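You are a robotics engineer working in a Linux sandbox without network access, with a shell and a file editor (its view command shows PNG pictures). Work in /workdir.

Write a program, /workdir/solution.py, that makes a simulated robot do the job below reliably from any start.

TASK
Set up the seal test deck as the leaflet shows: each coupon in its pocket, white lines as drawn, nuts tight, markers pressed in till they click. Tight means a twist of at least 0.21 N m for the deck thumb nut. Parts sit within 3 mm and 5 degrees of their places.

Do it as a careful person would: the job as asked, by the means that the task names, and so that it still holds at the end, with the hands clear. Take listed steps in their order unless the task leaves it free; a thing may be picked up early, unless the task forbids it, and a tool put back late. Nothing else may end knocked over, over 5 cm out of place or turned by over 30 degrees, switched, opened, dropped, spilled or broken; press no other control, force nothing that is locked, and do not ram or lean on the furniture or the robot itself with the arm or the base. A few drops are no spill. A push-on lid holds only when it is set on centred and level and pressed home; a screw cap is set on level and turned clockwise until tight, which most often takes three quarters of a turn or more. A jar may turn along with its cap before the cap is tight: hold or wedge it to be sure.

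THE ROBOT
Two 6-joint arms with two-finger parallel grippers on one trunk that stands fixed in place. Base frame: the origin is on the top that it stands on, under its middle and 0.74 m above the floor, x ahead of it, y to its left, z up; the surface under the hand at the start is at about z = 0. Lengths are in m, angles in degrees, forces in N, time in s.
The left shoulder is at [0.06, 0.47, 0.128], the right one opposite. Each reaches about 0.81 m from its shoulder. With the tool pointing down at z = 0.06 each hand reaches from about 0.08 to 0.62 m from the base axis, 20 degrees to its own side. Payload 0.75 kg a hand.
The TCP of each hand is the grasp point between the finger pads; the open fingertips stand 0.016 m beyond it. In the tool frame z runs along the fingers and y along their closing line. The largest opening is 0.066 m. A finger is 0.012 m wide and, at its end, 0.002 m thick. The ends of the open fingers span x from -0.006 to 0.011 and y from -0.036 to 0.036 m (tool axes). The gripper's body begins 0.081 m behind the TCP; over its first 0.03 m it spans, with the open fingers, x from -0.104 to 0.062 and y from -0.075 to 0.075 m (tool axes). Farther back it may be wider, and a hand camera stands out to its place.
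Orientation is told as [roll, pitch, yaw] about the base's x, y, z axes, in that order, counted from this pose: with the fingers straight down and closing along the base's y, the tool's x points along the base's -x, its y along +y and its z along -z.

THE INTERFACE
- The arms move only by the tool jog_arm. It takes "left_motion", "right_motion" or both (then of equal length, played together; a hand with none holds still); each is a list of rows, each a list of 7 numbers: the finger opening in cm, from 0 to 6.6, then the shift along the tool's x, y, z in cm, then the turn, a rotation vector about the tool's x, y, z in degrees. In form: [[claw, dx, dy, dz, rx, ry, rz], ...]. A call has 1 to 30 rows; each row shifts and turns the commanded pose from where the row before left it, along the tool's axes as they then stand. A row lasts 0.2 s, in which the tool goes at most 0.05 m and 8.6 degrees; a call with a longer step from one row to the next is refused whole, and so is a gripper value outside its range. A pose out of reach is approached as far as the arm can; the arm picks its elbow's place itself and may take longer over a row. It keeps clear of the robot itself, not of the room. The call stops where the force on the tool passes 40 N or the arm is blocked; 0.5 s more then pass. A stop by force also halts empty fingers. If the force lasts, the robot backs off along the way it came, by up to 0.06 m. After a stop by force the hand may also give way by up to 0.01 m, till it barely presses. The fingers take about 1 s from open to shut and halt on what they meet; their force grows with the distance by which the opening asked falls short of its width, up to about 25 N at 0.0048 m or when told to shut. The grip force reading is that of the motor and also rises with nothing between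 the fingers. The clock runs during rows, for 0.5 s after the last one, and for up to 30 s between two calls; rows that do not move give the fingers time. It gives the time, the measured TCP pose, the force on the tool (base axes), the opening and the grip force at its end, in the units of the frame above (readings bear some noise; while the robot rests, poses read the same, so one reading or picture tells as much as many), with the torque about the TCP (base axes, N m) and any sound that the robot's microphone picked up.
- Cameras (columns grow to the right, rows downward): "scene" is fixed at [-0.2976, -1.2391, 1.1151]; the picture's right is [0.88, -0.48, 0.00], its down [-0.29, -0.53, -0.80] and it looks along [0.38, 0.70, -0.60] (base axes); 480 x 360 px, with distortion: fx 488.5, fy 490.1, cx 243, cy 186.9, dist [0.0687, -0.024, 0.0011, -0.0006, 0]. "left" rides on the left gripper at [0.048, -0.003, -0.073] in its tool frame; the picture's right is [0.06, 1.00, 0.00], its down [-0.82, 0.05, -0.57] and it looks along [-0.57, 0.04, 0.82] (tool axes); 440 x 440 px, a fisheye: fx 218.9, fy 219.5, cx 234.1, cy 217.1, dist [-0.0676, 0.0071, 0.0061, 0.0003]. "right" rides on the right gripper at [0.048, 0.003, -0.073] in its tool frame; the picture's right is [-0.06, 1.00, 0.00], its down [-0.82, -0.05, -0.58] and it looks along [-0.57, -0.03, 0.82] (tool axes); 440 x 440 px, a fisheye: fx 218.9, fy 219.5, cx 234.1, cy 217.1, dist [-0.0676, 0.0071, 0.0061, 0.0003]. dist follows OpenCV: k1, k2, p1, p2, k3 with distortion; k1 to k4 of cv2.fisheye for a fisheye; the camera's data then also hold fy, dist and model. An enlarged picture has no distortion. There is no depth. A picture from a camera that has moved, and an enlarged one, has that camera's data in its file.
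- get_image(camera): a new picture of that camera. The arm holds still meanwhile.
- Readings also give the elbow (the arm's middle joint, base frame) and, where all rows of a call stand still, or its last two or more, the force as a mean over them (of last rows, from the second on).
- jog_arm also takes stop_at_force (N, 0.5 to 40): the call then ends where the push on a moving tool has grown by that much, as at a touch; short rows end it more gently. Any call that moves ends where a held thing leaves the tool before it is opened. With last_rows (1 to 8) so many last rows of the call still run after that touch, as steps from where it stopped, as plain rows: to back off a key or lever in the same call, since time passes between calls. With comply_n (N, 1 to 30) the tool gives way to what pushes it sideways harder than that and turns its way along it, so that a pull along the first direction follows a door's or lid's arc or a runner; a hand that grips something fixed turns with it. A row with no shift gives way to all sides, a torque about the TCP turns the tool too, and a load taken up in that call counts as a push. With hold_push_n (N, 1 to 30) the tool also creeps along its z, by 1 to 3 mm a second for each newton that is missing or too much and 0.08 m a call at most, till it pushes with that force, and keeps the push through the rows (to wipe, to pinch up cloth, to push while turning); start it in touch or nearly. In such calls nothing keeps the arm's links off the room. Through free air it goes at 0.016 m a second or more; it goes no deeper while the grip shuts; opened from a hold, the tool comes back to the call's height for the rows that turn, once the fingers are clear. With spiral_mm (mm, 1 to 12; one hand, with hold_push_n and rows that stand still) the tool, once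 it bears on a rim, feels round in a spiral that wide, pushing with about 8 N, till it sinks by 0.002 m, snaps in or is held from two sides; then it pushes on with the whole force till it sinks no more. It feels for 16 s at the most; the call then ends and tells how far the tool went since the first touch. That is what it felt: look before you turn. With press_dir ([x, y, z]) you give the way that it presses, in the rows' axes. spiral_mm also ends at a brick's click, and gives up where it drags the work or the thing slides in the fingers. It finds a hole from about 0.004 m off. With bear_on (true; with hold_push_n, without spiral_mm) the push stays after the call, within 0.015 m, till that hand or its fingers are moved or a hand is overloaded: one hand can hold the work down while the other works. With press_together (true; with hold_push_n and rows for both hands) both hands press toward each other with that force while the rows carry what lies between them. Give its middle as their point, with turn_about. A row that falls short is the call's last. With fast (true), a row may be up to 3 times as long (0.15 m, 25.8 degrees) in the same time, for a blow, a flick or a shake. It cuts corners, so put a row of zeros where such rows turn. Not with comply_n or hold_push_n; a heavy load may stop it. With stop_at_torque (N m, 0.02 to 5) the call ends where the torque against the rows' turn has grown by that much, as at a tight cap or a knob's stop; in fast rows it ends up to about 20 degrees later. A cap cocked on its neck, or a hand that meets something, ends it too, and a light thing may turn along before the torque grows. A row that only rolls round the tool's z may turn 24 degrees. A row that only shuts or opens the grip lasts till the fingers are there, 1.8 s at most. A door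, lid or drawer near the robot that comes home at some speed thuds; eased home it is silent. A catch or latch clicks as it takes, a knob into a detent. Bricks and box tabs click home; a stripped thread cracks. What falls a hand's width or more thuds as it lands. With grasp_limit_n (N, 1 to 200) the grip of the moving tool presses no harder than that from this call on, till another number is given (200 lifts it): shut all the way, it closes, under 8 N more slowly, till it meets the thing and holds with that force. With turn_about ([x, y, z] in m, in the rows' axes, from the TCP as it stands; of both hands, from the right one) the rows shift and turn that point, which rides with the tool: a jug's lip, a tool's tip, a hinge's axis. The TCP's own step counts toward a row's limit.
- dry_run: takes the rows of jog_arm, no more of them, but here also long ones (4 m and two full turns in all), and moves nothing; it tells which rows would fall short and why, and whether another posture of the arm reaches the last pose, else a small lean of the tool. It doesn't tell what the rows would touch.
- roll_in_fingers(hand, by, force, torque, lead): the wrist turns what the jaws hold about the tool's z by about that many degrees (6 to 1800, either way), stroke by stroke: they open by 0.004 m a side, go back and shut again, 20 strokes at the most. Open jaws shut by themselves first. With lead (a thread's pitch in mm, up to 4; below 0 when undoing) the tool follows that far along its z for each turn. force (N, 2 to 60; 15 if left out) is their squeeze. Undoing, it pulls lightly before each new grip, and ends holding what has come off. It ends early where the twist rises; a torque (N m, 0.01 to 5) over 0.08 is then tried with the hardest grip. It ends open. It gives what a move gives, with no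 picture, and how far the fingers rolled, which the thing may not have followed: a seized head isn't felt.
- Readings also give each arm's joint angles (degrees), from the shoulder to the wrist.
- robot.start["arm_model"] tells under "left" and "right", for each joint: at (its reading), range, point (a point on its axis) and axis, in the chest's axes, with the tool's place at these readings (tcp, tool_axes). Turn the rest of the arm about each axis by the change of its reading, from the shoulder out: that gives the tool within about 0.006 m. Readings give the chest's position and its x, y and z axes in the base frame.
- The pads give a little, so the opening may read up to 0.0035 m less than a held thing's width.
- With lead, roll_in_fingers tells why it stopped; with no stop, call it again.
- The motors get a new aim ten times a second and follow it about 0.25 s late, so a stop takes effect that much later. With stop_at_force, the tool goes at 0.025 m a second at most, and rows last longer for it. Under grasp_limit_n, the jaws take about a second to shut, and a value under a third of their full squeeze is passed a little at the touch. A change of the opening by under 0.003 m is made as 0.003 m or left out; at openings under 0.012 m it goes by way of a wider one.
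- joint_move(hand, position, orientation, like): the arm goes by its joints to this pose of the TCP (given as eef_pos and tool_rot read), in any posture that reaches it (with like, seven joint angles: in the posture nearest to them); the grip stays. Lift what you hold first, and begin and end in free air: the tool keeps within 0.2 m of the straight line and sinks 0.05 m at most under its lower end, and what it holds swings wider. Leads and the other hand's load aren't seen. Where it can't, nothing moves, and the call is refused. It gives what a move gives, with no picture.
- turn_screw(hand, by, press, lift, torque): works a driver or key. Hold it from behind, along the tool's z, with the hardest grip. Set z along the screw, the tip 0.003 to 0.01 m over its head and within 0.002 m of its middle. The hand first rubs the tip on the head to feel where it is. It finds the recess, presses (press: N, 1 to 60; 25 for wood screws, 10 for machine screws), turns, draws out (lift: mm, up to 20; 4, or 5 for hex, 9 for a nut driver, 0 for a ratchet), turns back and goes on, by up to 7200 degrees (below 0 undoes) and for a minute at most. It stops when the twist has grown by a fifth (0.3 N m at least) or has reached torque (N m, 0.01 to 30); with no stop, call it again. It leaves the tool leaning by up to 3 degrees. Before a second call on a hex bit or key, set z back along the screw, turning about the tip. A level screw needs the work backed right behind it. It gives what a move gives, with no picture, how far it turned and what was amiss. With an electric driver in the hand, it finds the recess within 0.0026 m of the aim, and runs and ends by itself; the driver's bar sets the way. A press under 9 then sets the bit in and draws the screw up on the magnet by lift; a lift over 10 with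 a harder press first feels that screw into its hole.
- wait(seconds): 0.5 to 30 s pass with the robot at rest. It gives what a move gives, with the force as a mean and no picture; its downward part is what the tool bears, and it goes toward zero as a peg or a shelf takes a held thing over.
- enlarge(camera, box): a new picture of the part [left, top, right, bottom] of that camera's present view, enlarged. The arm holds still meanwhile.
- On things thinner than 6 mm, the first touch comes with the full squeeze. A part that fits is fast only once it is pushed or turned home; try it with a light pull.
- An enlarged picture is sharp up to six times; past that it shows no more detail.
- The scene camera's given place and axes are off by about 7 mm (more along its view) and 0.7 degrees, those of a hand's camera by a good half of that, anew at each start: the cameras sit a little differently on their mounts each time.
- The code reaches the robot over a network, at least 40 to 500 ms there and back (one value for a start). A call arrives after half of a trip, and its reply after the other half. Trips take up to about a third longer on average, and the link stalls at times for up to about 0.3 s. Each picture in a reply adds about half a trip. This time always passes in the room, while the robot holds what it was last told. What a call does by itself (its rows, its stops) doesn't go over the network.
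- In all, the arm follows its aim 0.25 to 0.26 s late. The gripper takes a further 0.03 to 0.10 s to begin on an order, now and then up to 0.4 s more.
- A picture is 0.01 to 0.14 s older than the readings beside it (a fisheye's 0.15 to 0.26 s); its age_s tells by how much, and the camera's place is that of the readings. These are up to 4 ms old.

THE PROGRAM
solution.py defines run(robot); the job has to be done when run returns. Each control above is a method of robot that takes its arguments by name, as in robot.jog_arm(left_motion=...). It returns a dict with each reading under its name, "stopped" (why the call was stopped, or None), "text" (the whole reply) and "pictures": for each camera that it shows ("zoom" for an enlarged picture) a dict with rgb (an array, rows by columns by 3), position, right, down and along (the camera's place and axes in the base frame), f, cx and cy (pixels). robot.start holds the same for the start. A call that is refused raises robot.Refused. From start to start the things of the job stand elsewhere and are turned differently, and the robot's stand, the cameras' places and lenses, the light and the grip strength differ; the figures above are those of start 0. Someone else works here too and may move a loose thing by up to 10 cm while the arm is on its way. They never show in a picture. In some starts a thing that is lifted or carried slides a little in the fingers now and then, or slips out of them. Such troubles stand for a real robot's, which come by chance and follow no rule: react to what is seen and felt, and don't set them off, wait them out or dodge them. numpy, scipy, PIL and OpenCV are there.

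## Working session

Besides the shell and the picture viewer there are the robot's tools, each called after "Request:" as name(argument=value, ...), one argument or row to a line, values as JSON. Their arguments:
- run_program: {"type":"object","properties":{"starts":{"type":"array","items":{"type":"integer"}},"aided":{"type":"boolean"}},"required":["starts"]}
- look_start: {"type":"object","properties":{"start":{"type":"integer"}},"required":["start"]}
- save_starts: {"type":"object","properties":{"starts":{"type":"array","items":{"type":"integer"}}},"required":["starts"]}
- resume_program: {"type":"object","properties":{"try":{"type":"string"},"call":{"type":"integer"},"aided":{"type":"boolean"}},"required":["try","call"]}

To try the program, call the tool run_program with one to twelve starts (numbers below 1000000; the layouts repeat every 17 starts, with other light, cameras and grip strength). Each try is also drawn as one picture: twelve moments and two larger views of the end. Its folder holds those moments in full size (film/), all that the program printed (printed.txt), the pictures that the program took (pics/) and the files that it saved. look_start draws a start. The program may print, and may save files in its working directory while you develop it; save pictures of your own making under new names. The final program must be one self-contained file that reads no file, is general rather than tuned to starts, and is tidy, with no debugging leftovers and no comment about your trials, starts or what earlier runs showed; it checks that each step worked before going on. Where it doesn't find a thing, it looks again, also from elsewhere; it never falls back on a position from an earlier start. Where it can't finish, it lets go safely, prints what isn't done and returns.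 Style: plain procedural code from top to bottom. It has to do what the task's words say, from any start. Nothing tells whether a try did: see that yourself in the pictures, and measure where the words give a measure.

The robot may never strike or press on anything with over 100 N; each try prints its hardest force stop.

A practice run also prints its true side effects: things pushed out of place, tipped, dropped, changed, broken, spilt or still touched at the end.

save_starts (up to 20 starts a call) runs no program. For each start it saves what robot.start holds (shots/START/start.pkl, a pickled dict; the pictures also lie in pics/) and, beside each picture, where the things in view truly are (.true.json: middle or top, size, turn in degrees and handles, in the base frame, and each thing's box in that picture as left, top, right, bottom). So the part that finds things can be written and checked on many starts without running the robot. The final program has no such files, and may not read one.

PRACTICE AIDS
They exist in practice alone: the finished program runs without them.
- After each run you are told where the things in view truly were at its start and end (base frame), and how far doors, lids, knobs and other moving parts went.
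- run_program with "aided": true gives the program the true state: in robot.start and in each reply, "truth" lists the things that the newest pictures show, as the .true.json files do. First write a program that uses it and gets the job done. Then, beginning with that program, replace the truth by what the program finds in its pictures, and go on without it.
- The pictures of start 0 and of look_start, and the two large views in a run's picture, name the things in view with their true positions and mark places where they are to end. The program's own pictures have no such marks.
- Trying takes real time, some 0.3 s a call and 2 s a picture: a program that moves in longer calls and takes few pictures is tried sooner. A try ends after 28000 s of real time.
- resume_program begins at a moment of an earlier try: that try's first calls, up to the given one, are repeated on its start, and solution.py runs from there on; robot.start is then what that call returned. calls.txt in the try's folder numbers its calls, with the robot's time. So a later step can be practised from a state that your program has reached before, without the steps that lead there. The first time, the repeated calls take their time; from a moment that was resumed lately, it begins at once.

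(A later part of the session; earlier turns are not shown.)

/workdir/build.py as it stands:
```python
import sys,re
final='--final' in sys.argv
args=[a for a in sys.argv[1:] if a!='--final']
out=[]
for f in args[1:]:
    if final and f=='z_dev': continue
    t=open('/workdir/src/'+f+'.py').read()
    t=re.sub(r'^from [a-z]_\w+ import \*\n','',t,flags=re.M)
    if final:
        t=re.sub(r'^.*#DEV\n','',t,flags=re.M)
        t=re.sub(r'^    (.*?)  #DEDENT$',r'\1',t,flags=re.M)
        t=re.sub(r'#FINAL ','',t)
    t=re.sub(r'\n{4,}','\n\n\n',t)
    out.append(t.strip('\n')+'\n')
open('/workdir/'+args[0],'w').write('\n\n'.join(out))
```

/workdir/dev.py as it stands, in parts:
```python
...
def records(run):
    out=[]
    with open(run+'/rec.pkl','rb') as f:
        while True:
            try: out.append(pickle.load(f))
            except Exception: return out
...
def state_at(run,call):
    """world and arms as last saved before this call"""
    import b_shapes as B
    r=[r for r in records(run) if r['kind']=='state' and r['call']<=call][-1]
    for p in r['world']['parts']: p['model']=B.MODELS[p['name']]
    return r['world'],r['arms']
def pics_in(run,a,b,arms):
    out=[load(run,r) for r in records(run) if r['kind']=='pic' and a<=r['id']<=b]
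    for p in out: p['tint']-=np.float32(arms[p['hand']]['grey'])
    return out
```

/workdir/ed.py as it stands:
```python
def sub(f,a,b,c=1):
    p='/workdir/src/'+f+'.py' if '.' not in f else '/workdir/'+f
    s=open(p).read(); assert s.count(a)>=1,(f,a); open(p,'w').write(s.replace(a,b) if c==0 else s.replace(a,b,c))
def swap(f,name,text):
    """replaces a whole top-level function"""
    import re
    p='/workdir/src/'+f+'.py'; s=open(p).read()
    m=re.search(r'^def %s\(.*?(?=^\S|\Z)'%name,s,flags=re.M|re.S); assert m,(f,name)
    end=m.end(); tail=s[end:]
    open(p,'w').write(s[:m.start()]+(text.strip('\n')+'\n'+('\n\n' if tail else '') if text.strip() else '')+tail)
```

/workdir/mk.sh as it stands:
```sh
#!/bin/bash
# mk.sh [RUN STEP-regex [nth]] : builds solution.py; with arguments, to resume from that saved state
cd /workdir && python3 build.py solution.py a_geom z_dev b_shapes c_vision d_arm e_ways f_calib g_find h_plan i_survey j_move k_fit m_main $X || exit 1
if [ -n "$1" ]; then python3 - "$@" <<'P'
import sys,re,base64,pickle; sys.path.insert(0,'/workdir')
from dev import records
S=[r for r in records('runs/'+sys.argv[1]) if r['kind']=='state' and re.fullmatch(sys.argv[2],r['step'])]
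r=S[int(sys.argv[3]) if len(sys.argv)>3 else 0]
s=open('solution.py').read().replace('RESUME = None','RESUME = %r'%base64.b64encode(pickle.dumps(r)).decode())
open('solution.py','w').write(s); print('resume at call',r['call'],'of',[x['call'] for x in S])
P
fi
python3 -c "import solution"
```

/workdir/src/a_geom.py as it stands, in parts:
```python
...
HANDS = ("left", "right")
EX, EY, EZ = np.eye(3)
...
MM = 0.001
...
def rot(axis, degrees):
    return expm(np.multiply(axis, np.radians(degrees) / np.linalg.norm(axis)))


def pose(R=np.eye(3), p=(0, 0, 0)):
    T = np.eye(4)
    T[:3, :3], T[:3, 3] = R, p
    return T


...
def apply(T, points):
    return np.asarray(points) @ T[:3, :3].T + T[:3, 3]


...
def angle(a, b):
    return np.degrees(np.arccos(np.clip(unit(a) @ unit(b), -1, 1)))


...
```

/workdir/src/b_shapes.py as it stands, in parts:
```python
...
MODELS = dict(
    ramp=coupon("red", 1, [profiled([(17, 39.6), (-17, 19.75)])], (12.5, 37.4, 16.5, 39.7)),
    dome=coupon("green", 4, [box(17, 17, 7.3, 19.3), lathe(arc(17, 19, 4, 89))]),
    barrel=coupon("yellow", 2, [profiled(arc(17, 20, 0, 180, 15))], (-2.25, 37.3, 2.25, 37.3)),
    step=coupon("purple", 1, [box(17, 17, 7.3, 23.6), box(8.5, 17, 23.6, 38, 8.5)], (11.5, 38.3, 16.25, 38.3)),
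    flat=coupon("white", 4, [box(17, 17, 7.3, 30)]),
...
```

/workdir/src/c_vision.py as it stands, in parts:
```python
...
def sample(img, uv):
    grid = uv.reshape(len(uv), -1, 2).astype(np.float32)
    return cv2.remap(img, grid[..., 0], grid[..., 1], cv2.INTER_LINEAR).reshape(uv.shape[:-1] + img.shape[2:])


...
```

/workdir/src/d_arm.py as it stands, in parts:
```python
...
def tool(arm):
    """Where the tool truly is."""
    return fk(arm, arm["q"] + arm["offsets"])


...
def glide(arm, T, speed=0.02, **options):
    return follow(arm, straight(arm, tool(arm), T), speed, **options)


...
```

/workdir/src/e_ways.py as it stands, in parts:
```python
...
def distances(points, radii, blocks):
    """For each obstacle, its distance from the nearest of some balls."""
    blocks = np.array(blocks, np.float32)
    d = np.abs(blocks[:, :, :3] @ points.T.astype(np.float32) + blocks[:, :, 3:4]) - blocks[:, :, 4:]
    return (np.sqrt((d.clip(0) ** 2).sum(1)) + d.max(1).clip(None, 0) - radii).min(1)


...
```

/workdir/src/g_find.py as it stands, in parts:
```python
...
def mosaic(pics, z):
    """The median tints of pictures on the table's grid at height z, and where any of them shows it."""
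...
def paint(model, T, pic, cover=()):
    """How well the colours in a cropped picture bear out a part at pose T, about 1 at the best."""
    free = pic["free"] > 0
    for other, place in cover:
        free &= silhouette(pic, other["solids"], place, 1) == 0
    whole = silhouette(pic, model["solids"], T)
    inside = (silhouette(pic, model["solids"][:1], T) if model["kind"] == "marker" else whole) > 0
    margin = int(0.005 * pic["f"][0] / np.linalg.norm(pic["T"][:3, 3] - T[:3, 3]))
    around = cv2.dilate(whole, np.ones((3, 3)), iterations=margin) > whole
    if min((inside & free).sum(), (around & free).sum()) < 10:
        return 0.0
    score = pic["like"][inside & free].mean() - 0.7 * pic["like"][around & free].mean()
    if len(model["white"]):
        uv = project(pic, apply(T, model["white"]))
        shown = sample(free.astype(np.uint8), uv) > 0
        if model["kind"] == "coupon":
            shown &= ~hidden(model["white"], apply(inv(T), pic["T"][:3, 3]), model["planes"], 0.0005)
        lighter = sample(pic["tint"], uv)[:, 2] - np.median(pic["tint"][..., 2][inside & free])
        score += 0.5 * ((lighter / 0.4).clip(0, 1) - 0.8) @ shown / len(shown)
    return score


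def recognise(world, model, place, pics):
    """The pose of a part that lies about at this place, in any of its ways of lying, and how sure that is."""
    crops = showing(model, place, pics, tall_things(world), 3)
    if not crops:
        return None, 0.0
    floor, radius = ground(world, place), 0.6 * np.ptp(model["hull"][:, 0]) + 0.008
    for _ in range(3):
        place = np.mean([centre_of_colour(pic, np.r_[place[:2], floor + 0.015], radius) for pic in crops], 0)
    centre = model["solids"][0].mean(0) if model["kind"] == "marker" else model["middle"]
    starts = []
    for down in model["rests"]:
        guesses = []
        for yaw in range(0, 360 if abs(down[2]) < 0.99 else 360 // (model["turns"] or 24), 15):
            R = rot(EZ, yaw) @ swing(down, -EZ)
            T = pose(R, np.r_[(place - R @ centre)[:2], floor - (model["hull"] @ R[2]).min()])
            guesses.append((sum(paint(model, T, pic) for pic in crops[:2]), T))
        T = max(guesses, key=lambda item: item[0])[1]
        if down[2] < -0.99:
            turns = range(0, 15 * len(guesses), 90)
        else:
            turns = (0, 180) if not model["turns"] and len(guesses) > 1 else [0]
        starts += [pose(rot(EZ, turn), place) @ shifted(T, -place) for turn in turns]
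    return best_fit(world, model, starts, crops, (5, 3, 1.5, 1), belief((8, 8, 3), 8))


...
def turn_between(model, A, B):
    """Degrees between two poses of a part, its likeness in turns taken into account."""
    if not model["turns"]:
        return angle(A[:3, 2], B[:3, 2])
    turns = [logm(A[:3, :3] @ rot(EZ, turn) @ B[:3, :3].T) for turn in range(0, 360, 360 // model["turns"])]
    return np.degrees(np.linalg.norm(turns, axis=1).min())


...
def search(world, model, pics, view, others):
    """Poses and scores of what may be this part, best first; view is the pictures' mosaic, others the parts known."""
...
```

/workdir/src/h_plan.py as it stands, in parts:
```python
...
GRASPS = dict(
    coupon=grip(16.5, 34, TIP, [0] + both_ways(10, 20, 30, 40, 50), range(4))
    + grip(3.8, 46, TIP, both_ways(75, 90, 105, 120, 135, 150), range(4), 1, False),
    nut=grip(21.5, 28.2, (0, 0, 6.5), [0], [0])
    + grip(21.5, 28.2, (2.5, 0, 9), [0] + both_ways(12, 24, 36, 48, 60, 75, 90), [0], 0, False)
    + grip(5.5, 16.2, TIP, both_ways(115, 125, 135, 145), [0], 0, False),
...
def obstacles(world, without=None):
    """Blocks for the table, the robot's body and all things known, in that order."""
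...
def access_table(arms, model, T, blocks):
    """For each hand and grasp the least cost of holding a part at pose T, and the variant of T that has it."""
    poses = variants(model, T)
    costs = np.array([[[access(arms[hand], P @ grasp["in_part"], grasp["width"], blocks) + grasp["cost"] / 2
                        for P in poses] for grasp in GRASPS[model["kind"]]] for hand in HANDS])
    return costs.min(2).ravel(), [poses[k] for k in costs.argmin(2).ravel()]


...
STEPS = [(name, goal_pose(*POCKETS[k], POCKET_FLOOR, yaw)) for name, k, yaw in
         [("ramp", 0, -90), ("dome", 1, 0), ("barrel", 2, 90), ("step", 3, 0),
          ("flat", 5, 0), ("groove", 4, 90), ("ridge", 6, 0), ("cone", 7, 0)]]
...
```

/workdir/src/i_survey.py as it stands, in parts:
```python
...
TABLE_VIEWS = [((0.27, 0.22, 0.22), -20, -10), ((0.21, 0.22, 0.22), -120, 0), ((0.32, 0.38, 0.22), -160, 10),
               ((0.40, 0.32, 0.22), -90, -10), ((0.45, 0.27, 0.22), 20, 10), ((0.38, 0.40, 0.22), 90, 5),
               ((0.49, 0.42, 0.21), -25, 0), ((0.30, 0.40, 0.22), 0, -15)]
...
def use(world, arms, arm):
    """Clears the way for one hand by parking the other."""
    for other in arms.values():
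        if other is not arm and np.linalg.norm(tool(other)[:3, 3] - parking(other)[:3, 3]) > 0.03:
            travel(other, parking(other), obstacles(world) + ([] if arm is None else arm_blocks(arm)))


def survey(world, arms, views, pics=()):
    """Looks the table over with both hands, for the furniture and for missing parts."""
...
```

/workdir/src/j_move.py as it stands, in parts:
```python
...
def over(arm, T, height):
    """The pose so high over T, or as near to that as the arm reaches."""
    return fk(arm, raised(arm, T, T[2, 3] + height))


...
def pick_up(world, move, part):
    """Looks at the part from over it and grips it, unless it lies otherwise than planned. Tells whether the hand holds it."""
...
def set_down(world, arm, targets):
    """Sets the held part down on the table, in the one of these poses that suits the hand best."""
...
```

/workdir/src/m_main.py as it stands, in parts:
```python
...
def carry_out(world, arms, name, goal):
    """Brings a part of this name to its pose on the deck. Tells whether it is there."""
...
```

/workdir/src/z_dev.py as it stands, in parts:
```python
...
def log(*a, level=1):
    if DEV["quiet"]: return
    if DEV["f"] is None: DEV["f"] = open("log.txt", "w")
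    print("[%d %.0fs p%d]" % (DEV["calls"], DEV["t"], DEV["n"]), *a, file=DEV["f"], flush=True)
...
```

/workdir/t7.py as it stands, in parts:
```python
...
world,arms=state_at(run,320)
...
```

```bash
cd /workdir && export OMP_NUM_THREADS=1 OPENBLAS_NUM_THREADS=1 && cp src/x_try.py old/x_try_dry.py && cat > src/x_try.py <<'E'
def tumble(world, arms, part, tilt, rng):
    model = part["model"]
    for _ in range(4):
        blocks = np.array(obstacles(world, part))
        pick, poses = access_table(arms, model, part["T"], blocks)
        best = (np.inf,)
        for k in range(150):
            spot = np.array([rng.uniform(0.17, 0.26), rng.uniform(-0.15, 0.15), 0])
            R = rot(EZ, rng.uniform(0, 360)) @ rot(EY, tilt) @ rot(EZ, 90 * rng.integers(4))
            T = pose(R, np.r_[(spot - R @ model["middle"])[:2], -(model["hull"] @ R[2]).min()])
            if distances(apply(T, model["edges"][::10, :3]), 0, blocks[1:]).min() > 0.03:
                c = pick + access_table(arms, model, T, blocks)[0]
                if c.min() < best[0]: best = (c.min(), int(c.argmin()), T)
        if best[0] == np.inf: log("cannot tumble"); return
        _, k, T = best; grasps = GRASPS[model["kind"]] * 2
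        move = dict(arm=arms[HANDS[2 * k // len(grasps)]], index=k, grasp=grasps[k], T=poses[k])
        use(world, arms, move["arm"])
        if pick_up(world, move, part):
            glide(move["arm"], over(move["arm"], tool(move["arm"]), 0.025), 0.012)
            set_down(world, move["arm"], [T]); part["T"] = None
            survey(world, arms, TABLE_VIEWS)
            log("=== tumbled", part["name"], None if part["T"] is None else round(angle(part["T"][:3, 2], EZ)))
            return
        if part["T"] is None: survey(world, arms, TABLE_VIEWS)


def set_up_deck(world, arms):
    rng = np.random.default_rng(5)
    for (name, goal), part, twice in list(zip(STEPS, world["parts"], (0, 0, 0, 0, 1, 1, 0, 0)))[:8]:
        tumble(world, arms, part, 85, rng)
        if twice and part["T"] is not None: tumble(world, arms, part, 165, rng)
        if not carry_out(world, arms, name, goal): log("=== FAILED", name)
E
python3 - <<'E'
from ed import *
sub('z_dev','','') if 0 else 0
E
grep -n "doubts" src/z_dev.py; sed -n '/def load_state/,/^def /p' src/z_dev.py
```

```text
50:        if len(p["doubts"]) != 2 * len(GRASPS[p["model"]["kind"]]): p["doubts"] = np.zeros(2 * len(GRASPS[p["model"]["kind"]]))
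def load_state(robot, MODELS, GRASPS):
    import base64
    r = pickle.loads(base64.b64decode(RESUME))
    world, arms = r["world"], r["arms"]
    DEV["calls"] = r["call"]
    for p in world["parts"]:
        p["model"] = MODELS[p["name"]]
        p.setdefault("pics", []); p.setdefault("tight", p["done"])
        if len(p["doubts"]) != 2 * len(GRASPS[p["model"]["kind"]]): p["doubts"] = np.zeros(2 * len(GRASPS[p["model"]["kind"]]))
    for a in arms.values():
        a["robot"] = robot
        if a["held"] is not None:
            a["held"]["part"] = world["parts"][a["held"]["part"]]
            a["held"]["model"] = a["held"]["part"]["model"]
    return world, arms
```

```bash
cd /workdir && export OMP_NUM_THREADS=1 OPENBLAS_NUM_THREADS=1 && X=x_try ./mk.sh 030_start64 "ramp" 0
```

```text
resume at call 70 of [70]
```

Request:
resume_program(
  try="030_start64",
  call=70,
  aided=true,
)

```text
start 64: the program ran to its end; ended at 2451 s after 1132 calls; force stops 0; side effects: none; picture: runs/031_start64/film.png
truly, at the start (base frame, m): deck plate middle [0.381, -0.013, 0.021], turned -92.0 degrees; ramp coupon middle [0.487, 0.309, 0.028], turned -50.0 degrees; dome coupon middle [0.365, -0.354, 0.026], turned -89.0 degrees; barrel coupon middle [0.36, 0.289, 0.027], turned -90.0 degrees; step coupon middle [0.34, -0.28, 0.027], turned -80.0 degrees; groove coupon middle [0.201, -0.342, 0.023], turned -122.0 degrees; flat coupon middle [0.252, 0.232, 0.023], turned 77.0 degrees; ridge coupon middle [0.196, -0.247, 0.023], turned 35.0 degrees; cone coupon middle [0.357, 0.382, 0.027], turned -169.0 degrees; clamp bar middle [0.383, -0.458, 0.038], turned 2.0 degrees; deck thumb nut middle [0.213, 0.127, 0.014], turned -148.0 degrees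; tracking marker middle [0.302, 0.344, 0.016], turned -45.0 degrees; deck thumb nut middle [0.225, 0.411, 0.012], turned 145.0 degrees; tracking marker middle [0.195, 0.375, 0.008], turned -158.0 degrees; coupon board middle [0.37, 0.299, 0.011], turned -90.0 degrees; deck leaflet middle [0.62, 0.016, 0.133], turned -91.0 degrees
truly, at the end (base frame, m): deck plate middle [0.381, -0.013, 0.021], turned -92.0 degrees; ramp coupon middle [0.418, 0.073, 0.032], turned -92.0 degrees; dome coupon middle [0.416, 0.014, 0.03], turned -92.0 degrees; barrel coupon middle [0.413, -0.044, 0.031], turned -92.0 degrees; step coupon middle [0.41, -0.102, 0.031], turned -2.0 degrees; groove coupon middle [0.35, 0.075, 0.03], turned -92.0 degrees; flat coupon middle [0.347, 0.017, 0.027], turned 178.0 degrees; ridge coupon middle [0.345, -0.041, 0.031], turned 178.0 degrees; cone coupon middle [0.342, -0.099, 0.031], turned -2.0 degrees; clamp bar middle [0.383, -0.458, 0.038], turned 2.0 degrees; deck thumb nut middle [0.213, 0.127, 0.014], turned -148.0 degrees; tracking marker middle [0.302, 0.344, 0.016], turned -45.0 degrees; deck thumb nut middle [0.225, 0.411, 0.012], turned 145.0 degrees; tracking marker middle [0.195, 0.375, 0.008], turned -158.0 degrees; yellow hose plug middle [0.282, 0.492, 0.015], turned -178.0 degrees; red hose plug middle [0.316, 0.492, 0.015], turned 0.0 degrees
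Not done: the bar is not in its place.
Not done: the nut is not in its place.
Not done: the nut is not in its place.
Not done: the marker is not in its place.
Not done: the marker is not in its place.
```

```bash
cd /workdir; W=130 ./lg 031_start64 70 3000 '===|find|LOST|no way|stop |cannot|inspect' | cut -c1-110
```

```text
[74 155s p2] inspect ramp 1.12 ([-0.7, -2.6, 2.3], 'turned 1.1 tilt 0.5')
[130 266s p20] find ramp [([223.0, 23.0, 30.0], 104, (0.41)), ([347.0, 484.0, 31.0], 94, (0.21))]
[130 266s p20] === tumbled ramp None
[176 370s p42] find ramp [([214.0, 20.0, 6.0], 3, (0.44)), ([352.0, 499.0, 32.0], 149, (0.21))]
[222 474s p64] find ramp [([218.0, 25.0, 26.0], 104, (0.46)), ([349.0, 485.0, 32.0], 97, (0.23))]
[222 474s p64] === ramp left relay 11.4 lean 13 grasp 73
[226 487s p66] inspect ramp 1.06 ([-17.7, -15.9, -2.0], 'turned 174.6 tilt 100.7')
[226 487s p66] === ramp left relay 6.6 lean 26 grasp 81
[231 504s p68] inspect ramp 0.77 ([-3.7, -4.4, 3.4], 'turned 12.5 tilt 112.5')
[231 504s p68] === ramp left relay 7.1 lean 38 grasp 81
[235 514s p70] inspect ramp 0.6 ([1.7, 2.1, -3.0], 'turned 87.1 tilt 101.1')
[235 514s p70] === ramp left relay 7.0 lean 26 grasp 68
[240 530s p72] inspect ramp 1.02 ([2.0, 2.5, -1.3], 'turned 90.5 tilt 101.6')
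[240 530s p72] === ramp left relay 6.7 lean 27 grasp 81
[244 545s p74] inspect ramp 0.72 ([-3.5, -5.5, 4.5], 'turned 13.3 tilt 113.3')
[244 545s p74] === ramp left relay 7.2 lean 39 grasp 81
[248 556s p76] inspect ramp 0.59 ([1.4, 3.1, -2.9], 'turned 84.8 tilt 101.8')
[248 556s p76] === ramp left relay 7.0 lean 27 grasp 68
[253 573s p78] inspect ramp 1.03 ([2.2, 2.5, -2.2], 'turned 90.4 tilt 101.6')
[253 573s p78] === ramp left relay 6.7 lean 27 grasp 81
[257 588s p80] inspect ramp 0.64 ([-1.6, -2.1, 1.9], 'turned 1.9 tilt 99.9')
[274 618s p82] === ramp left final 2.1 lean 18 grasp 37
[278 622s p84] inspect ramp 1.05 ([3.4, -3.2, -13.9], 'turned 38.2 tilt 0.5')
[278 622s p84] === ramp left final 1.1 lean 0 grasp 22
[282 628s p86] inspect ramp 1.01 ([-2.9, -0.7, -2.1], 'turned 0.6 tilt 0.4')
[314 680s p90] inspect ramp 0.99 ([-0.7, -0.9, 4.4], 'turned 0.5 tilt 2.1')
[319 694s p92] inspect dome 1.08 ([0.2, -0.3, 1.8], 'turned 2.9 tilt 1.3')
[373 805s p110] find dome [([187.0, -153.0, 21.0], 114, (0.58)), ([484.0, 498.0, 30.0], 165, (0.22))]
[373 805s p110] === tumbled dome 114
[373 805s p110] === dome right relay 7.2 lean 39 grasp 137
[377 821s p112] inspect dome 0.69 ([-2.3, 0.3, 4.3], 'turned 4.3 tilt 117.9')
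[391 848s p114] === dome right final 2.1 lean 19 grasp 107
[395 852s p116] inspect dome 0.95 ([1.9, 3.6, -15.7], 'turned 38.9 tilt 0.8')
[395 852s p116] === dome right final 1.7 lean 11 grasp 94
[399 858s p118] inspect dome 0.98 ([-0.2, -1.4, -0.6], 'turned 0.4 tilt 1.1')
[423 894s p122] inspect dome 0.87 ([-0.2, 0.5, 1.8], 'turned 2.6 tilt 2.0')
[428 907s p124] inspect barrel 1.03 ([-0.1, -0.9, -0.7], 'turned 0.7 tilt 0.5')
[483 1017s p142] find barrel [([229.0, -70.0, 20.0], 107, (0.85)), ([272.0, 500.0, 40.0], 172, (0.19))]
[483 1017s p142] === tumbled barrel 107
[483 1017s p142] === barrel left relay 6.9 lean 32 grasp 44
[487 1031s p144] inspect barrel 1.1 ([-2.3, -0.8, 3.1], 'turned 6.5 tilt 112.4')
[509 1071s p146] === barrel right final 2.1 lean 17 grasp 96
[514 1081s p148] inspect barrel 1.11 ([1.4, 3.8, -14.0], 'turned 36.5 tilt 0.8')
[514 1081s p148] === barrel right final 1.1 lean 1 grasp 92
[518 1084s p150] inspect barrel 1.07 ([-0.4, -0.8, -0.4], 'turned 0.8 tilt 0.3')
[549 1129s p154] inspect barrel 0.99 ([-1.2, -0.7, 1.6], 'turned 2.4 tilt 2.2')
[553 1136s p156] inspect step 1.09 ([0.3, 1.5, 0.8], 'turned 1.3 tilt 2.2')
[566 1154s p158] inspect step 1.1 ([2.2, 0.6, 0.3], 'turned 0.6 tilt 2.1')
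[616 1259s p176] find step [([248.0, 62.0, 2.0], 7, (0.46)), ([251.0, 54.0, 4.0], 10, (0.44))]
[616 1259s p176] === tumbled step 7
[616 1259s p176] === step right final 2.3 lean 7 grasp 103
[620 1265s p178] inspect step 0.61 ([1.8, -2.4, 27.4], 'turned 179.9 tilt 132.2')
[620 1265s p178] === step right relay 10.8 lean 42 grasp 162
[624 1279s p180] inspect step 0.9 ([-2.5, 3.9, -7.0], 'turned 177.0 tilt 98.9')
[624 1279s p180] === step right final 5.8 lean 49 grasp 124
[629 1295s p182] inspect step 0.78 ([3.4, -8.3, -3.4], 'turned 177.3 tilt 91.8')
[629 1295s p182] === step left relay 6.9 lean 17 grasp 69
[634 1313s p184] inspect step 0.91 ([-2.2, 8.9, 4.7], 'turned 158.5 tilt 109.7')
[634 1313s p184] === step right relay 8.4 lean 35 grasp 137
[639 1330s p186] inspect step 0.96 ([-2.5, 4.9, 1.7], 'turned 5.3 tilt 115.0')
[652 1354s p188] === step right final 3.4 lean 18 grasp 117
[657 1363s p190] inspect step 1.09 ([-2.1, -3.3, -14.1], 'turned 37.7 tilt 0.6')
[657 1363s p190] === step right final 1.1 lean 1 grasp 103
[661 1368s p192] inspect step 0.99 ([-0.4, 0.7, -0.2], 'turned 0.2 tilt 0.7')
[685 1410s p196] inspect step 0.97 ([-0.4, -0.1, -0.6], 'turned 2.0 tilt 0.3')
[690 1426s p198] inspect flat 0.87 ([0.1, -0.7, -0.4], 'turned 2.6 tilt 0.3')
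[741 1528s p216] find flat [([211.0, -157.0, 23.0], 104, (0.81)), ([225.0, 544.0, 24.0], 111, (0.33))]
[741 1528s p216] === tumbled flat 104
[745 1538s p218] inspect flat 1.01 ([0.2, 1.4, 1.6], 'turned 3.2 tilt 105.5')
[792 1636s p236] find flat [([200.0, -110.0, 29.0], 176, (0.55)), ([224.0, 549.0, 23.0], 108, (0.38))]
[792 1636s p236] === tumbled flat 176
[792 1636s p236] === flat left relay 11.5 lean 41 grasp 88
[796 1650s p238] inspect flat 0.78 ([-1.2, 0.4, 0.3], 'turned 5.7 tilt 178.6')
[817 1687s p240] === flat right relay 6.4 lean 54 grasp 102
[822 1705s p242] inspect flat 0.55 ([-0.6, 3.2, 0.9], 'turned 1.9 tilt 106.2')
[840 1738s p244] === flat right final 2.1 lean 18 grasp 118
[844 1741s p246] inspect flat 1.04 ([-6.6, -10.5, -13.0], 'turned 37.3 tilt 0.6')
[844 1741s p246] === flat right final 1.2 lean 1 grasp 92
[848 1747s p248] inspect flat 0.98 ([0.1, -1.4, -0.3], 'turned 0.6 tilt 0.0')
[869 1783s p252] inspect flat 0.76 ([0.2, -0.9, 3.7], 'turned 3.5 tilt 2.6')
[873 1792s p254] inspect groove 1.08 ([0.5, 0.4, 1.6], 'turned 0.9 tilt 8.6')
[923 1895s p272] find groove [([193.0, -21.0, 24.0], 102, (0.63)), ([415.0, 494.0, 36.0], 163, (0.24))]
[923 1895s p272] === tumbled groove 102
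[923 1895s p272] cannot tumble
[923 1895s p272] === groove right relay 7.1 lean 27 grasp 148
[927 1912s p274] inspect groove 0.71 ([1.9, -1.5, -2.4], 'turned 89.9 tilt 92.0')
[927 1912s p274] === groove right relay 5.8 lean 42 grasp 102
[932 1929s p276] inspect groove 0.65 ([-4.2, 1.9, 3.0], 'turned 10.6 tilt 102.6')
[950 1960s p278] === groove right final 2.3 lean 8 grasp 120
[954 1963s p280] inspect groove 0.92 ([1.5, 0.2, -16.8], 'turned 93.0 tilt 2.9')
[954 1963s p280] === groove right final 2.2 lean 21 grasp 95
[958 1968s p282] inspect groove 0.95 ([-2.4, -1.5, 0.4], 'turned 3.3 tilt 0.7')
[978 1999s p286] inspect groove 0.92 ([0.5, 0.5, -0.5], 'turned 0.5 tilt 1.3')
[982 2007s p288] inspect ridge 0.99 ([0.8, 0.5, -0.4], 'turned 0.8 tilt 8.3')
[1032 2113s p306] find ridge [([200.0, -11.0, 25.0], 111, (0.81)), ([224.0, -11.0, 23.0], 117, (0.58))]
[1032 2113s p306] === tumbled ridge 111
[1032 2113s p306] === ridge right relay 7.1 lean 36 grasp 137
[1036 2129s p308] inspect ridge 0.93 ([-4.0, 0.1, 2.0], 'turned 6.4 tilt 117.4')
[1054 2161s p310] === ridge right final 2.2 lean 18 grasp 96
[1058 2164s p312] inspect ridge 0.73 ([-6.3, -14.3, 7.2], 'turned 150.4 tilt 111.9')
[1058 2164s p312] === ridge left relay 7.4 lean 38 grasp 44
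[1063 2182s p314] inspect ridge 0.99 ([3.7, 12.7, -21.5], 'turned 111.9 tilt 0.5')
[1063 2182s p314] === ridge right final 1.1 lean 0 grasp 103
[1068 2192s p316] inspect ridge 1.02 ([1.3, -0.3, 0.0], 'turned 0.5 tilt 0.2')
[1091 2229s p320] inspect ridge 0.95 ([-0.2, -0.3, 0.5], 'turned 0.9 tilt 0.2')
[1096 2243s p322] inspect cone 1.08 ([-0.0, -0.1, -4.0], 'turned 0.6 tilt 0.3')
[1147 2347s p340] find cone [([163.0, -42.0, 26.0], 121, (0.76))]
[1147 2347s p340] === tumbled cone 121
[1147 2347s p340] === cone left relay 7.5 lean 31 grasp 46
[1151 2358s p342] inspect cone 0.97 ([-0.9, -0.1, -1.7], 'turned 3.9 tilt 117.1')
[1172 2397s p344] === cone right final 2.0 lean 17 grasp 129
[1177 2406s p346] inspect cone 0.97 ([-2.5, -4.1, -13.9], 'turned 37.0 tilt 0.5')
[1177 2406s p346] === cone right final 1.1 lean 1 grasp 92
[1181 2412s p348] inspect cone 0.94 ([0.4, -0.9, -0.3], 'turned 0.2 tilt 0.4')
[1201 2446s p352] inspect cone 0.93 ([-1.0, -0.2, 2.5], 'turned 1.5 tilt 1.6')
```

```bash
cd /workdir && cat dev.py sv.py | head -90; sed -n 1,45p src/z_dev.py
```

```text
import sys,pickle,time,json,glob,os
sys.path.insert(0,'/workdir/src')
import numpy as np, cv2
from mont import mont
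np.set_printoptions(precision=4,suppress=True,linewidth=220)
import z_dev, c_vision as CV, d_arm
z_dev.tool=d_arm.tool; z_dev.DEV['quiet']=True
def records(run):
    out=[]
    with open(run+'/rec.pkl','rb') as f:
        while True:
            try: out.append(pickle.load(f))
            except Exception: return out
_files={}; _off={}
def load(run,r,mask=True):
    """picture of a 'pic' record"""
    if run not in _files: _files[run]=sorted([f for f in glob.glob(run+'/pics/*.png') if not os.path.basename(f).startswith('000_')],key=lambda f:int(os.path.basename(f).split('_')[0]))
    if run not in _off: _off[run]=len(_files[run])-max(x['id'] for x in records(run) if x['kind']=='pic') if not glob.glob(run+'/pics/000_*') else 0
    f=_files[run][r['id']-1+_off[run]]; p=json.load(open(f[:-3]+'json')); p['rgb']=cv2.imread(f)[:,:,::-1].copy(); p['id']=r['id']
    if 'dist' in p: p['dist']=np.array(p['dist'])
    pic=CV.prepared(p); pic['Tread']=pic['T']; pic['T']=r['T']; pic['q']=r['q']; pic['hand']=r['hand']; pic['tool']=r['tool']; pic['width']=r['width']
    if mask: CV.mask_hand(pic,r['tool'],r['width'])
    return pic
def overlay(pic,items=(),scale=1,flip=True,cover=()):
    im=cv2.resize(pic['rgb'][:,:,::-1].copy(),None,fx=scale,fy=scale,interpolation=cv2.INTER_CUBIC)
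    g=255/max(np.percentile(im,99),60); im=np.clip(im*min(g,2.5),0,255).astype(np.uint8)
    for k,(m,T) in enumerate(items):
        E=CV.visible_edges(m,T,pic,cover)
        if len(E)==0: continue
        for u in CV.project(pic,CV.apply(T,E[:,:3])):
            u=(u+0.5)*scale-0.5
            cv2.circle(im,(int(round(u[0]*16)),int(round(u[1]*16))),12,[(255,255,0),(0,255,0),(255,0,255),(0,255,255)][k%4],-1,cv2.LINE_AA,4)
    return cv2.rotate(im,cv2.ROTATE_180) if flip else im
def state_at(run,call):
    """world and arms as last saved before this call"""
    import b_shapes as B
    r=[r for r in records(run) if r['kind']=='state' and r['call']<=call][-1]
    for p in r['world']['parts']: p['model']=B.MODELS[p['name']]
    return r['world'],r['arms']
def pics_in(run,a,b,arms):
    out=[load(run,r) for r in records(run) if r['kind']=='pic' and a<=r['id']<=b]
    for p in out: p['tint']-=np.float32(arms[p['hand']]['grey'])
    return out
"""sv.py RUN first last [size] [regex]: pictures first..last with what was seen in them"""
from data import *
import re
run=glob.glob('runs/'+sys.argv[1]+'*')[0] if '_' not in sys.argv[1] else 'runs/'+sys.argv[1]
ids=[]
for a in sys.argv[2].split(','):
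    a=[int(x) for x in a.split('-')]; ids+=list(range(a[0],a[-1]+1))
size=int(sys.argv[3]) if len(sys.argv)>3 else 330
R=records(run); P={r['id']:r for r in R if r['kind']=='pic'}; ims=[]; lab=[]
for i in ids:
    if i not in P: continue
    pic=load(run,P[i]); S=[r for r in R if r['kind']=='seen' and i in r['ids']] if 'raw' not in sys.argv else []
    items=[(DECK if r['name']=='deck' else MODELS[r['name'].split()[-1]],r['T']) for r in S if r['T'] is not None]
    ims.append(overlay(pic,items,size/max(pic['free'].shape),cover=[x for x in items if x[0] is not DECK and 0])); lab.append('%d '%i+' '.join('%s %.2f'%(r['name'][:9],r['score']) for r in S))
mont(ims,max(1,min(len(ims),1500//size)),'v/a.png',1,lab)
from a_geom import *
import pickle, time
DEV = dict(n=0, calls=0, t=0.0, rec=[], f=None, t0=time.time(), quiet=False)
def log(*a, level=1):
    if DEV["quiet"]: return
    if DEV["f"] is None: DEV["f"] = open("log.txt", "w")
    print("[%d %.0fs p%d]" % (DEV["calls"], DEV["t"], DEV["n"]), *a, file=DEV["f"], flush=True)
def remarks(reply):
    return [l for l in reply["text"].split("\n") if not l.startswith(("t:", "left_", "right_", "chest", "left joints", "right joints", "stops so far"))]
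def keep(kind, **k):
    if DEV["quiet"]: return
    with open("rec.pkl", "ab") as f: pickle.dump(dict(kind=kind, n=DEV["n"], call=DEV["calls"], **k), f)
def tag(pic, arm):
    keep("pic", id=pic["id"], hand=arm["hand"], T=pic["T"], q=pic["q"], tool=tool(arm), width=arm["width"], f=pic["f"], c=pic["c"], k=pic["k"])
def seen(name, T, pics, score):
    keep("seen", name=name, T=T, ids=[p["id"] for p in pics], score=score)
class Spy:
    def __init__(self, robot):
        self.r, self.start, self.Refused = robot, robot.start, robot.Refused
    def __getattr__(self, name):
        def call(**k):
            reply = getattr(self.r, name)(**k)
            DEV["calls"] += 1
            DEV["t"] = reply.get("t", DEV["t"])
            for p in (reply.get("pictures") or {}).values():
                DEV["n"] += 1
                p["id"] = DEV["n"]
            if name not in ("get_image", "enlarge"):
                keep("call", name=name, args=k, reply={a: b for a, b in reply.items() if a != "pictures"})
                if name != "dry_run" and remarks(reply): log("   >", name, remarks(reply))
            elif reply.get("truth"): keep("truth", truth=reply["truth"])
            return reply
        return call
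RESUME = None
def save_state(world, arms, step):
    parts = [dict({k: v for k, v in p.items() if k != "model"}, pics=[]) for p in world["parts"]]
    A = {h: {k: v for k, v in a.items() if k != "robot"} for h, a in arms.items()}
    for a in A.values():
        if a["held"] is not None:
            a["held"] = dict(a["held"], model=None, part=[k for k, p in enumerate(world["parts"]) if p is a["held"]["part"]][0])
    keep("state", world=dict(world, parts=parts), arms=A, step=step)
def load_state(robot, MODELS, GRASPS):
    import base64
    r = pickle.loads(base64.b64decode(RESUME))
    world, arms = r["world"], r["arms"]
```

```bash
cd /workdir && export OMP_NUM_THREADS=1 OPENBLAS_NUM_THREADS=1 && python3 sv.py 031_start64 66,68,70,72,80,178,180,182,184,186,274,312 370
```

```text
(no output)
```

View /workdir/v/a.png

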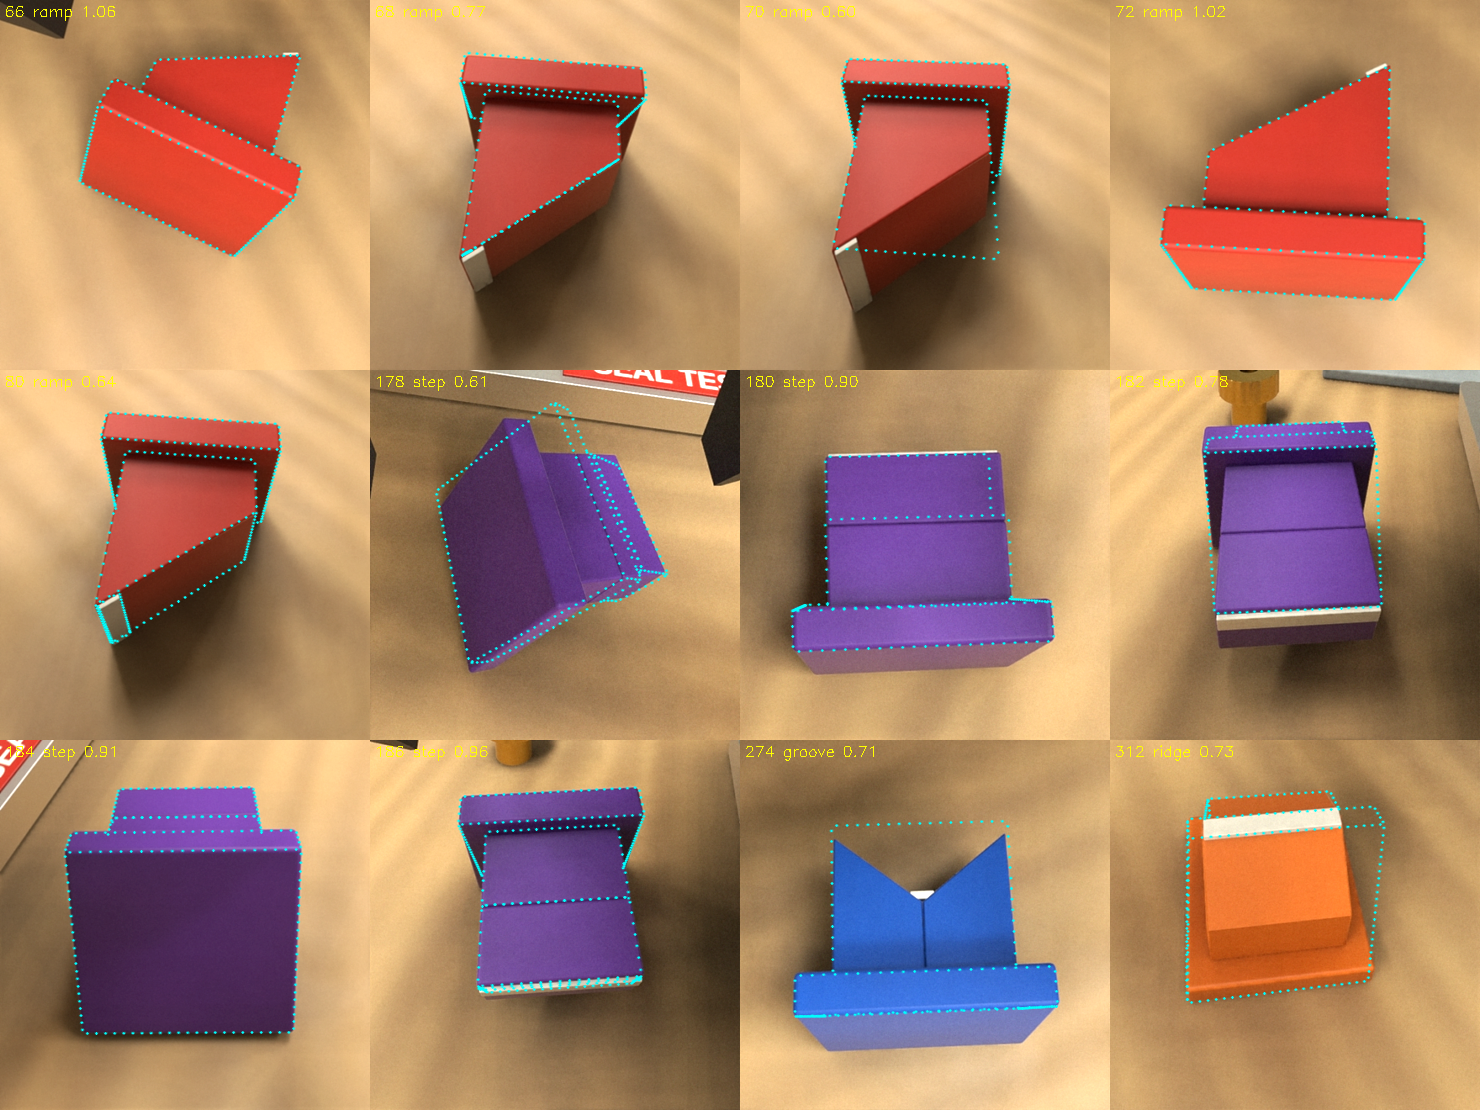

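```bash
cd /workdir && export OMP_NUM_THREADS=1 OPENBLAS_NUM_THREADS=1 && cat data.py t2.py; cat > t16.py <<'E'
from dev import *
from m_main import *
run='runs/031_start64'; R=records(run)
world,arms=state_at(run,80)
# name, pictures of the search, picture whose fit is right
cases=[('ramp',(5,20),66),('ramp',(27,42),66),('ramp',(49,64),66),('ramp',(65,65),66),('ramp',(67,67),66),('ramp',(69,69),66),('ramp',(71,71),66),('ramp',(79,79),66),
('dome',(95,110),112),('dome',(111,111),112),('barrel',(127,142),144),('barrel',(143,143),144),('step',(161,176),186),('step',(177,177),186),('step',(179,179),186),('step',(181,181),186),('step',(183,183),186),('step',(185,185),186),
('flat',(201,216),218),('flat',(217,217),218),('flat',(221,236),238),('flat',(237,237),238),('flat',(241,241),242),('groove',(257,272),276),('groove',(273,273),276),('groove',(275,275),276),
('ridge',(291,306),308),('ridge',(307,307),308),('ridge',(311,311),314),('ridge',(313,313),314),('cone',(325,340),342),('cone',(341,341),342)]
def one(c):
    n,(a,b),ref=c
    Tr=[r for r in R if r['kind']=='seen' and r['name']==n and ref in r['ids']][0]['T']
    pics=[p for p in pics_in(run,a,b,arms) if p['k'] is not None]; t0=time.time()
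    f=search(world,MODELS[n],pics,mosaic(pics,0.02),[])
    if not f: return '%s %d none'%(n,a)
    T,s=f[0]; e=turn_between(MODELS[n],T,Tr)
    return '%s %d: %.2f %.0fdeg %.0fmm%s'%(n,a,s,e,np.linalg.norm(apply(T,MODELS[n]['middle'])-apply(Tr,MODELS[n]['middle']))/MM,' BAD' if e>22 or s<0.45 else '')
if __name__=='__main__':
    from multiprocessing import Pool
    t0=time.time()
    with Pool(2) as p: o=p.map(one,cases,1)
    print(' | '.join(o)); print(sum('BAD' in x for x in o),'bad',time.time()-t0)
E
python3 t16.py
```

```text
from dev import *
import f_calib as F
from f_calib import *
RUNS=sorted(glob.glob('runs/007*')+glob.glob('runs/009*')+glob.glob('runs/010*'),key=lambda r:int(r.split('start')[1]))
def short(n): return {'deck thumb nut':'nut','tracking marker':'marker','clamp bar':'bar'}.get(n,n.split()[0])
def fresh_arms(run,Rr):
    class R: start=[r for r in Rr if r['kind']=='start'][0]['start']
    R.start['pictures']={h:{k:np.array(v) for k,v in json.load(open(f'{run}/pics/000_{h}.json')).items()} for h in HANDS}
    return {h:new_arm(R,h) for h in HANDS}
def repose(pic,arms):
    a=arms[pic['hand']]; pic['tool']=fk(a,pic['q']+a['offsets']); pic['T']=pic['tool']@a['mount']
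    pic['free'][:]=pic['k'] is None
    if pic['k'] is not None: cv2.circle(pic['free'],tuple(int(x) for x in pic['c']),218,1,-1)
    mask_hand(pic,pic['tool'],pic['width']); return pic
if __name__=='__main__':
  OUT={}
  for run in RUNS:
    Rr=records(run); P=[r for r in Rr if r['kind']=='pic']; arms=fresh_arms(run,Rr)
    pics=[load(run,r) for r in P[:18]]
    for p in pics: repose(p,arms)
    wide=iter([p for p in pics if p['k'] is not None]); zz=iter([p for p in pics if p['k'] is None])
    F.look=lambda arm: next(wide); F.enlarge=lambda *a: next(zz); F.travel=lambda *a: True
    S={}; orig=solve_errors
    def spy(arms,sights,mounts): S.update(sights=list(sights),mounts=dict(mounts)); return orig(arms,sights,mounts)
    F.solve_errors=spy
    deck=calibrate(arms,[])
    things=[]
    for r in Rr:
        if r['kind']=='truth':
            for t in r['truth']:
                if not any(t['name']==u['name'] and np.linalg.norm(np.subtract(t['centre'],u['centre']))<0.012 for u in things): things.append(t)
    survey=[];close=[]
    for i,r in enumerate(Rr):
        if r['kind']=='mark':
            nx=[]
            for x in Rr[i+1:]:
                if x['kind']=='pic': nx.append(x)
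                if x['kind']=='call': break
            if r['what']=='survey': survey.append(nx[0])
            if r['what']=='close': close.append((r['thing'],nx))
    OUT[run]=dict(arms={h:{k:v for k,v in a.items() if k!='robot'} for h,a in arms.items()},deck=deck,things=things,survey=survey,close=close,deckviews=[r for r in P[:18] if r['k'] is not None],**S)
    t=[t for t in things if t['name']=='deck plate'][0]
    print(run,np.round((deck[:2,3]-t['centre'][:2])*1000,1),round(heading(deck[:3,0])-90-t['yaw'],1),len(S['sights']))
  pickle.dump(OUT,open('data.pkl','wb'))
from t1 import *
from ref import CEN
REF=pickle.load(open('ref.pkl','rb'))
def one(run):
    d=D[run]; pics=pics_of(run); t0=time.time()
    world=dict(deck=d['deck'],furniture=find_furniture(pics,d['deck'])); view=mosaic(pics,0.02); known=[]; o=[]; out=[]
    t=[t for t in d['things'] if 'tote' in t['name']]
    if t: o.append('tote %s'%np.round((world['furniture']['tote'][:2,3]-t[0]['centre'][:2])*1000))
    for n in ['ramp','dome','barrel','step','groove','ridge','cone','flat','bar','nut','marker']:
        m=MODELS[n]; c=search(world,m,pics,view,known); k=2 if n in('nut','marker') else 1; got=[]
        refs=[r[1] for r in REF[run] if r[0]==n]
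        rest=[]
        for T,s in c:
            if any(np.linalg.norm(apply(T,m['middle'])-apply(G,m['middle']))<0.018 for G,_ in got): continue
            if len(got)<k: got.append((T,s))
            else: rest.append(s)
        for T,s in got:
            known.append((m,T)); out.append((n,T,s))
            e=min([(np.linalg.norm(apply(T,m['middle'])-apply(R,m['middle']))*1000,turn_between(m,T,R)) for R in refs],default=(-1,-1))
            o.append('%s %.2f'%(n[:4],s)+('' if e[0]<7 and e[1]<12 else ' !%.0fmm,%.0fd'%e))
        if len(got)<k: o.append(n+' MISSING')
        if rest and rest[0]>0.45: o.append('(%.2f)'%rest[0])
    print(run[-2:],' '.join(o),'%.0fs'%(time.time()-t0),flush=True)
    return world,out
if __name__=='__main__':
    from multiprocessing import Pool
    cv2.setNumThreads(0)
    runs=[r for r in RUNS if len(sys.argv)<2 or r[-2:] in sys.argv[1:]]
    with Pool(2) as p: res=p.map(one,runs,1)
    if len(runs)==17: pickle.dump(dict(zip(runs,res)),open('found.pkl','wb'))Traceback (most recent call last):
  File "/workdir/t16.py", line 4, in <module>
    world,arms=state_at(run,80)
               ~~~~~~~~^^^^^^^^
  File "/workdir/dev.py", line 37, in state_at
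    r=[r for r in records(run) if r['kind']=='state' and r['call']<=call][-1]
      ~~~~~~~~~~~~~~~~~~~~~~~~~~~~~~~~~~~~~~~~~~~~~~~~~~~~~~~~~~~~~~~~~~~^^^^
IndexError: list index out of range
```

```bash
cd /workdir && export OMP_NUM_THREADS=1 OPENBLAS_NUM_THREADS=1 && sed -i 's/state_at(run,80)/state_at(run,140)/' t16.py && python3 t16.py && cp src/g_find.py /tmp/g_find_old.py && python3 - <<'E'
from ed import *
sub('g_find',"        score += 0.5 * ((lighter / 0.4).clip(0, 1) - 0.8) @ shown / len(shown)","        score += (0.15 if in_shade else 0.5) * ((lighter / 0.4).clip(0, 1) - 0.8) @ shown / len(shown)")
sub('g_find',"""        lighter = sample(""","""        in_shade = model["kind"] == "coupon" and T[2, 2] < 0.5
        lighter = sample(""")
E
python3 t16.py && python3 - <<'E'
from ed import *
sub('g_find',"""            turns = (0, 180) if not model["turns"] and len(guesses) > 1 else [0]""","""            turns = (0, 180) if len(guesses) > 1 else [0]""")
E
python3 t16.py
```

```text
ramp 5: 0.41 170deg 6mm BAD | ramp 27: 0.44 126deg 3mm BAD | ramp 49: 0.51 165deg 5mm BAD | ramp 65: 1.04 1deg 1mm | ramp 67: 0.54 84deg 13mm BAD | ramp 69: 0.61 170deg 17mm BAD | ramp 71: 1.01 1deg 2mm | ramp 79: 0.55 83deg 14mm BAD | dome 95: 0.58 4deg 4mm | dome 111: 0.52 45deg 8mm BAD | barrel 127: 0.85 6deg 3mm | barrel 143: 1.09 0deg 2mm | step 161: 0.46 177deg 8mm BAD | step 177: 0.59 18deg 8mm | step 179: 0.91 180deg 6mm BAD | step 181: 0.80 153deg 13mm BAD | step 183: 0.83 90deg 6mm BAD | step 185: 0.78 180deg 14mm BAD | flat 201: 0.81 3deg 2mm | flat 217: 0.98 0deg 0mm | flat 221: 0.55 6deg 2mm | flat 237: 0.36 176deg 226mm BAD | flat 241: 0.41 113deg 30mm BAD | groove 257: 0.63 89deg 2mm BAD | groove 273: 0.79 87deg 5mm BAD | groove 275: 0.51 159deg 18mm BAD | ridge 291: 0.81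 6deg 5mm | ridge 307: 0.65 140deg 2mm BAD | ridge 311: 0.71 112deg 3mm BAD | ridge 313: 0.94 1deg 1mm | cone 325: 0.76 4deg 1mm | cone 341: 0.97 1deg 1mm
19 bad 12.601818561553955
ramp 5: 0.44 174deg 4mm BAD | ramp 27: 0.44 167deg 4mm BAD | ramp 49: 0.77 2deg 2mm | ramp 65: 1.04 1deg 1mm | ramp 67: 0.54 84deg 13mm BAD | ramp 69: 0.61 170deg 17mm BAD | ramp 71: 1.01 1deg 2mm | ramp 79: 0.55 83deg 14mm BAD | dome 95: 0.58 4deg 4mm | dome 111: 0.52 45deg 8mm BAD | barrel 127: 0.85 6deg 3mm | barrel 143: 1.09 0deg 2mm | step 161: 0.46 177deg 8mm BAD | step 177: 0.59 18deg 8mm | step 179: 0.91 180deg 6mm BAD | step 181: 0.80 153deg 13mm BAD | step 183: 0.83 90deg 6mm BAD | step 185: 0.78 180deg 14mm BAD | flat 201: 0.81 3deg 2mm | flat 217: 0.98 0deg 0mm | flat 221: 0.55 6deg 2mm | flat 237: 0.36 176deg 226mm BAD | flat 241: 0.41 113deg 30mm BAD | groove 257: 0.65 89deg 2mm BAD | groove 273: 0.79 87deg 5mm BAD | groove 275: 0.51 159deg 18mm BAD | ridge 291: 0.81 7deg 5mm | ridge 307: 0.65 140deg 2mm BAD | ridge 311: 0.71 112deg 3mm BAD | ridge 313: 0.94 1deg 1mm | cone 325: 0.76 4deg 1mm | cone 341: 0.97 1deg 1mm
18 bad 12.325805425643921
ramp 5: 0.52 113deg 6mm BAD | ramp 27: 0.53 91deg 2mm BAD | ramp 49: 0.77 2deg 2mm | ramp 65: 1.04 1deg 1mm | ramp 67: 0.78 1deg 2mm | ramp 69: 0.63 21deg 11mm | ramp 71: 1.01 1deg 2mm | ramp 79: 0.78 1deg 2mm | dome 95: 0.58 4deg 4mm | dome 111: 0.52 45deg 8mm BAD | barrel 127: 0.85 6deg 3mm | barrel 143: 1.09 0deg 2mm | step 161: 0.53 68deg 10mm BAD | step 177: 0.59 18deg 8mm | step 179: 0.91 180deg 6mm BAD | step 181: 0.83 15deg 9mm | step 183: 0.83 90deg 6mm BAD | step 185: 0.85 179deg 2mm BAD | flat 201: 0.81 3deg 2mm | flat 217: 0.98 0deg 0mm | flat 221: 0.55 6deg 2mm | flat 237: 0.36 176deg 226mm BAD | flat 241: 0.41 113deg 30mm BAD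 | groove 257: 0.65 89deg 2mm BAD | groove 273: 0.79 87deg 5mm BAD | groove 275: 0.71 1deg 2mm | ridge 291: 0.81 7deg 5mm | ridge 307: 0.94 0deg 1mm | ridge 311: 0.71 112deg 3mm BAD | ridge 313: 0.94 1deg 1mm | cone 325: 0.76 4deg 1mm | cone 341: 0.97 1deg 1mm
12 bad 14.069081783294678
```

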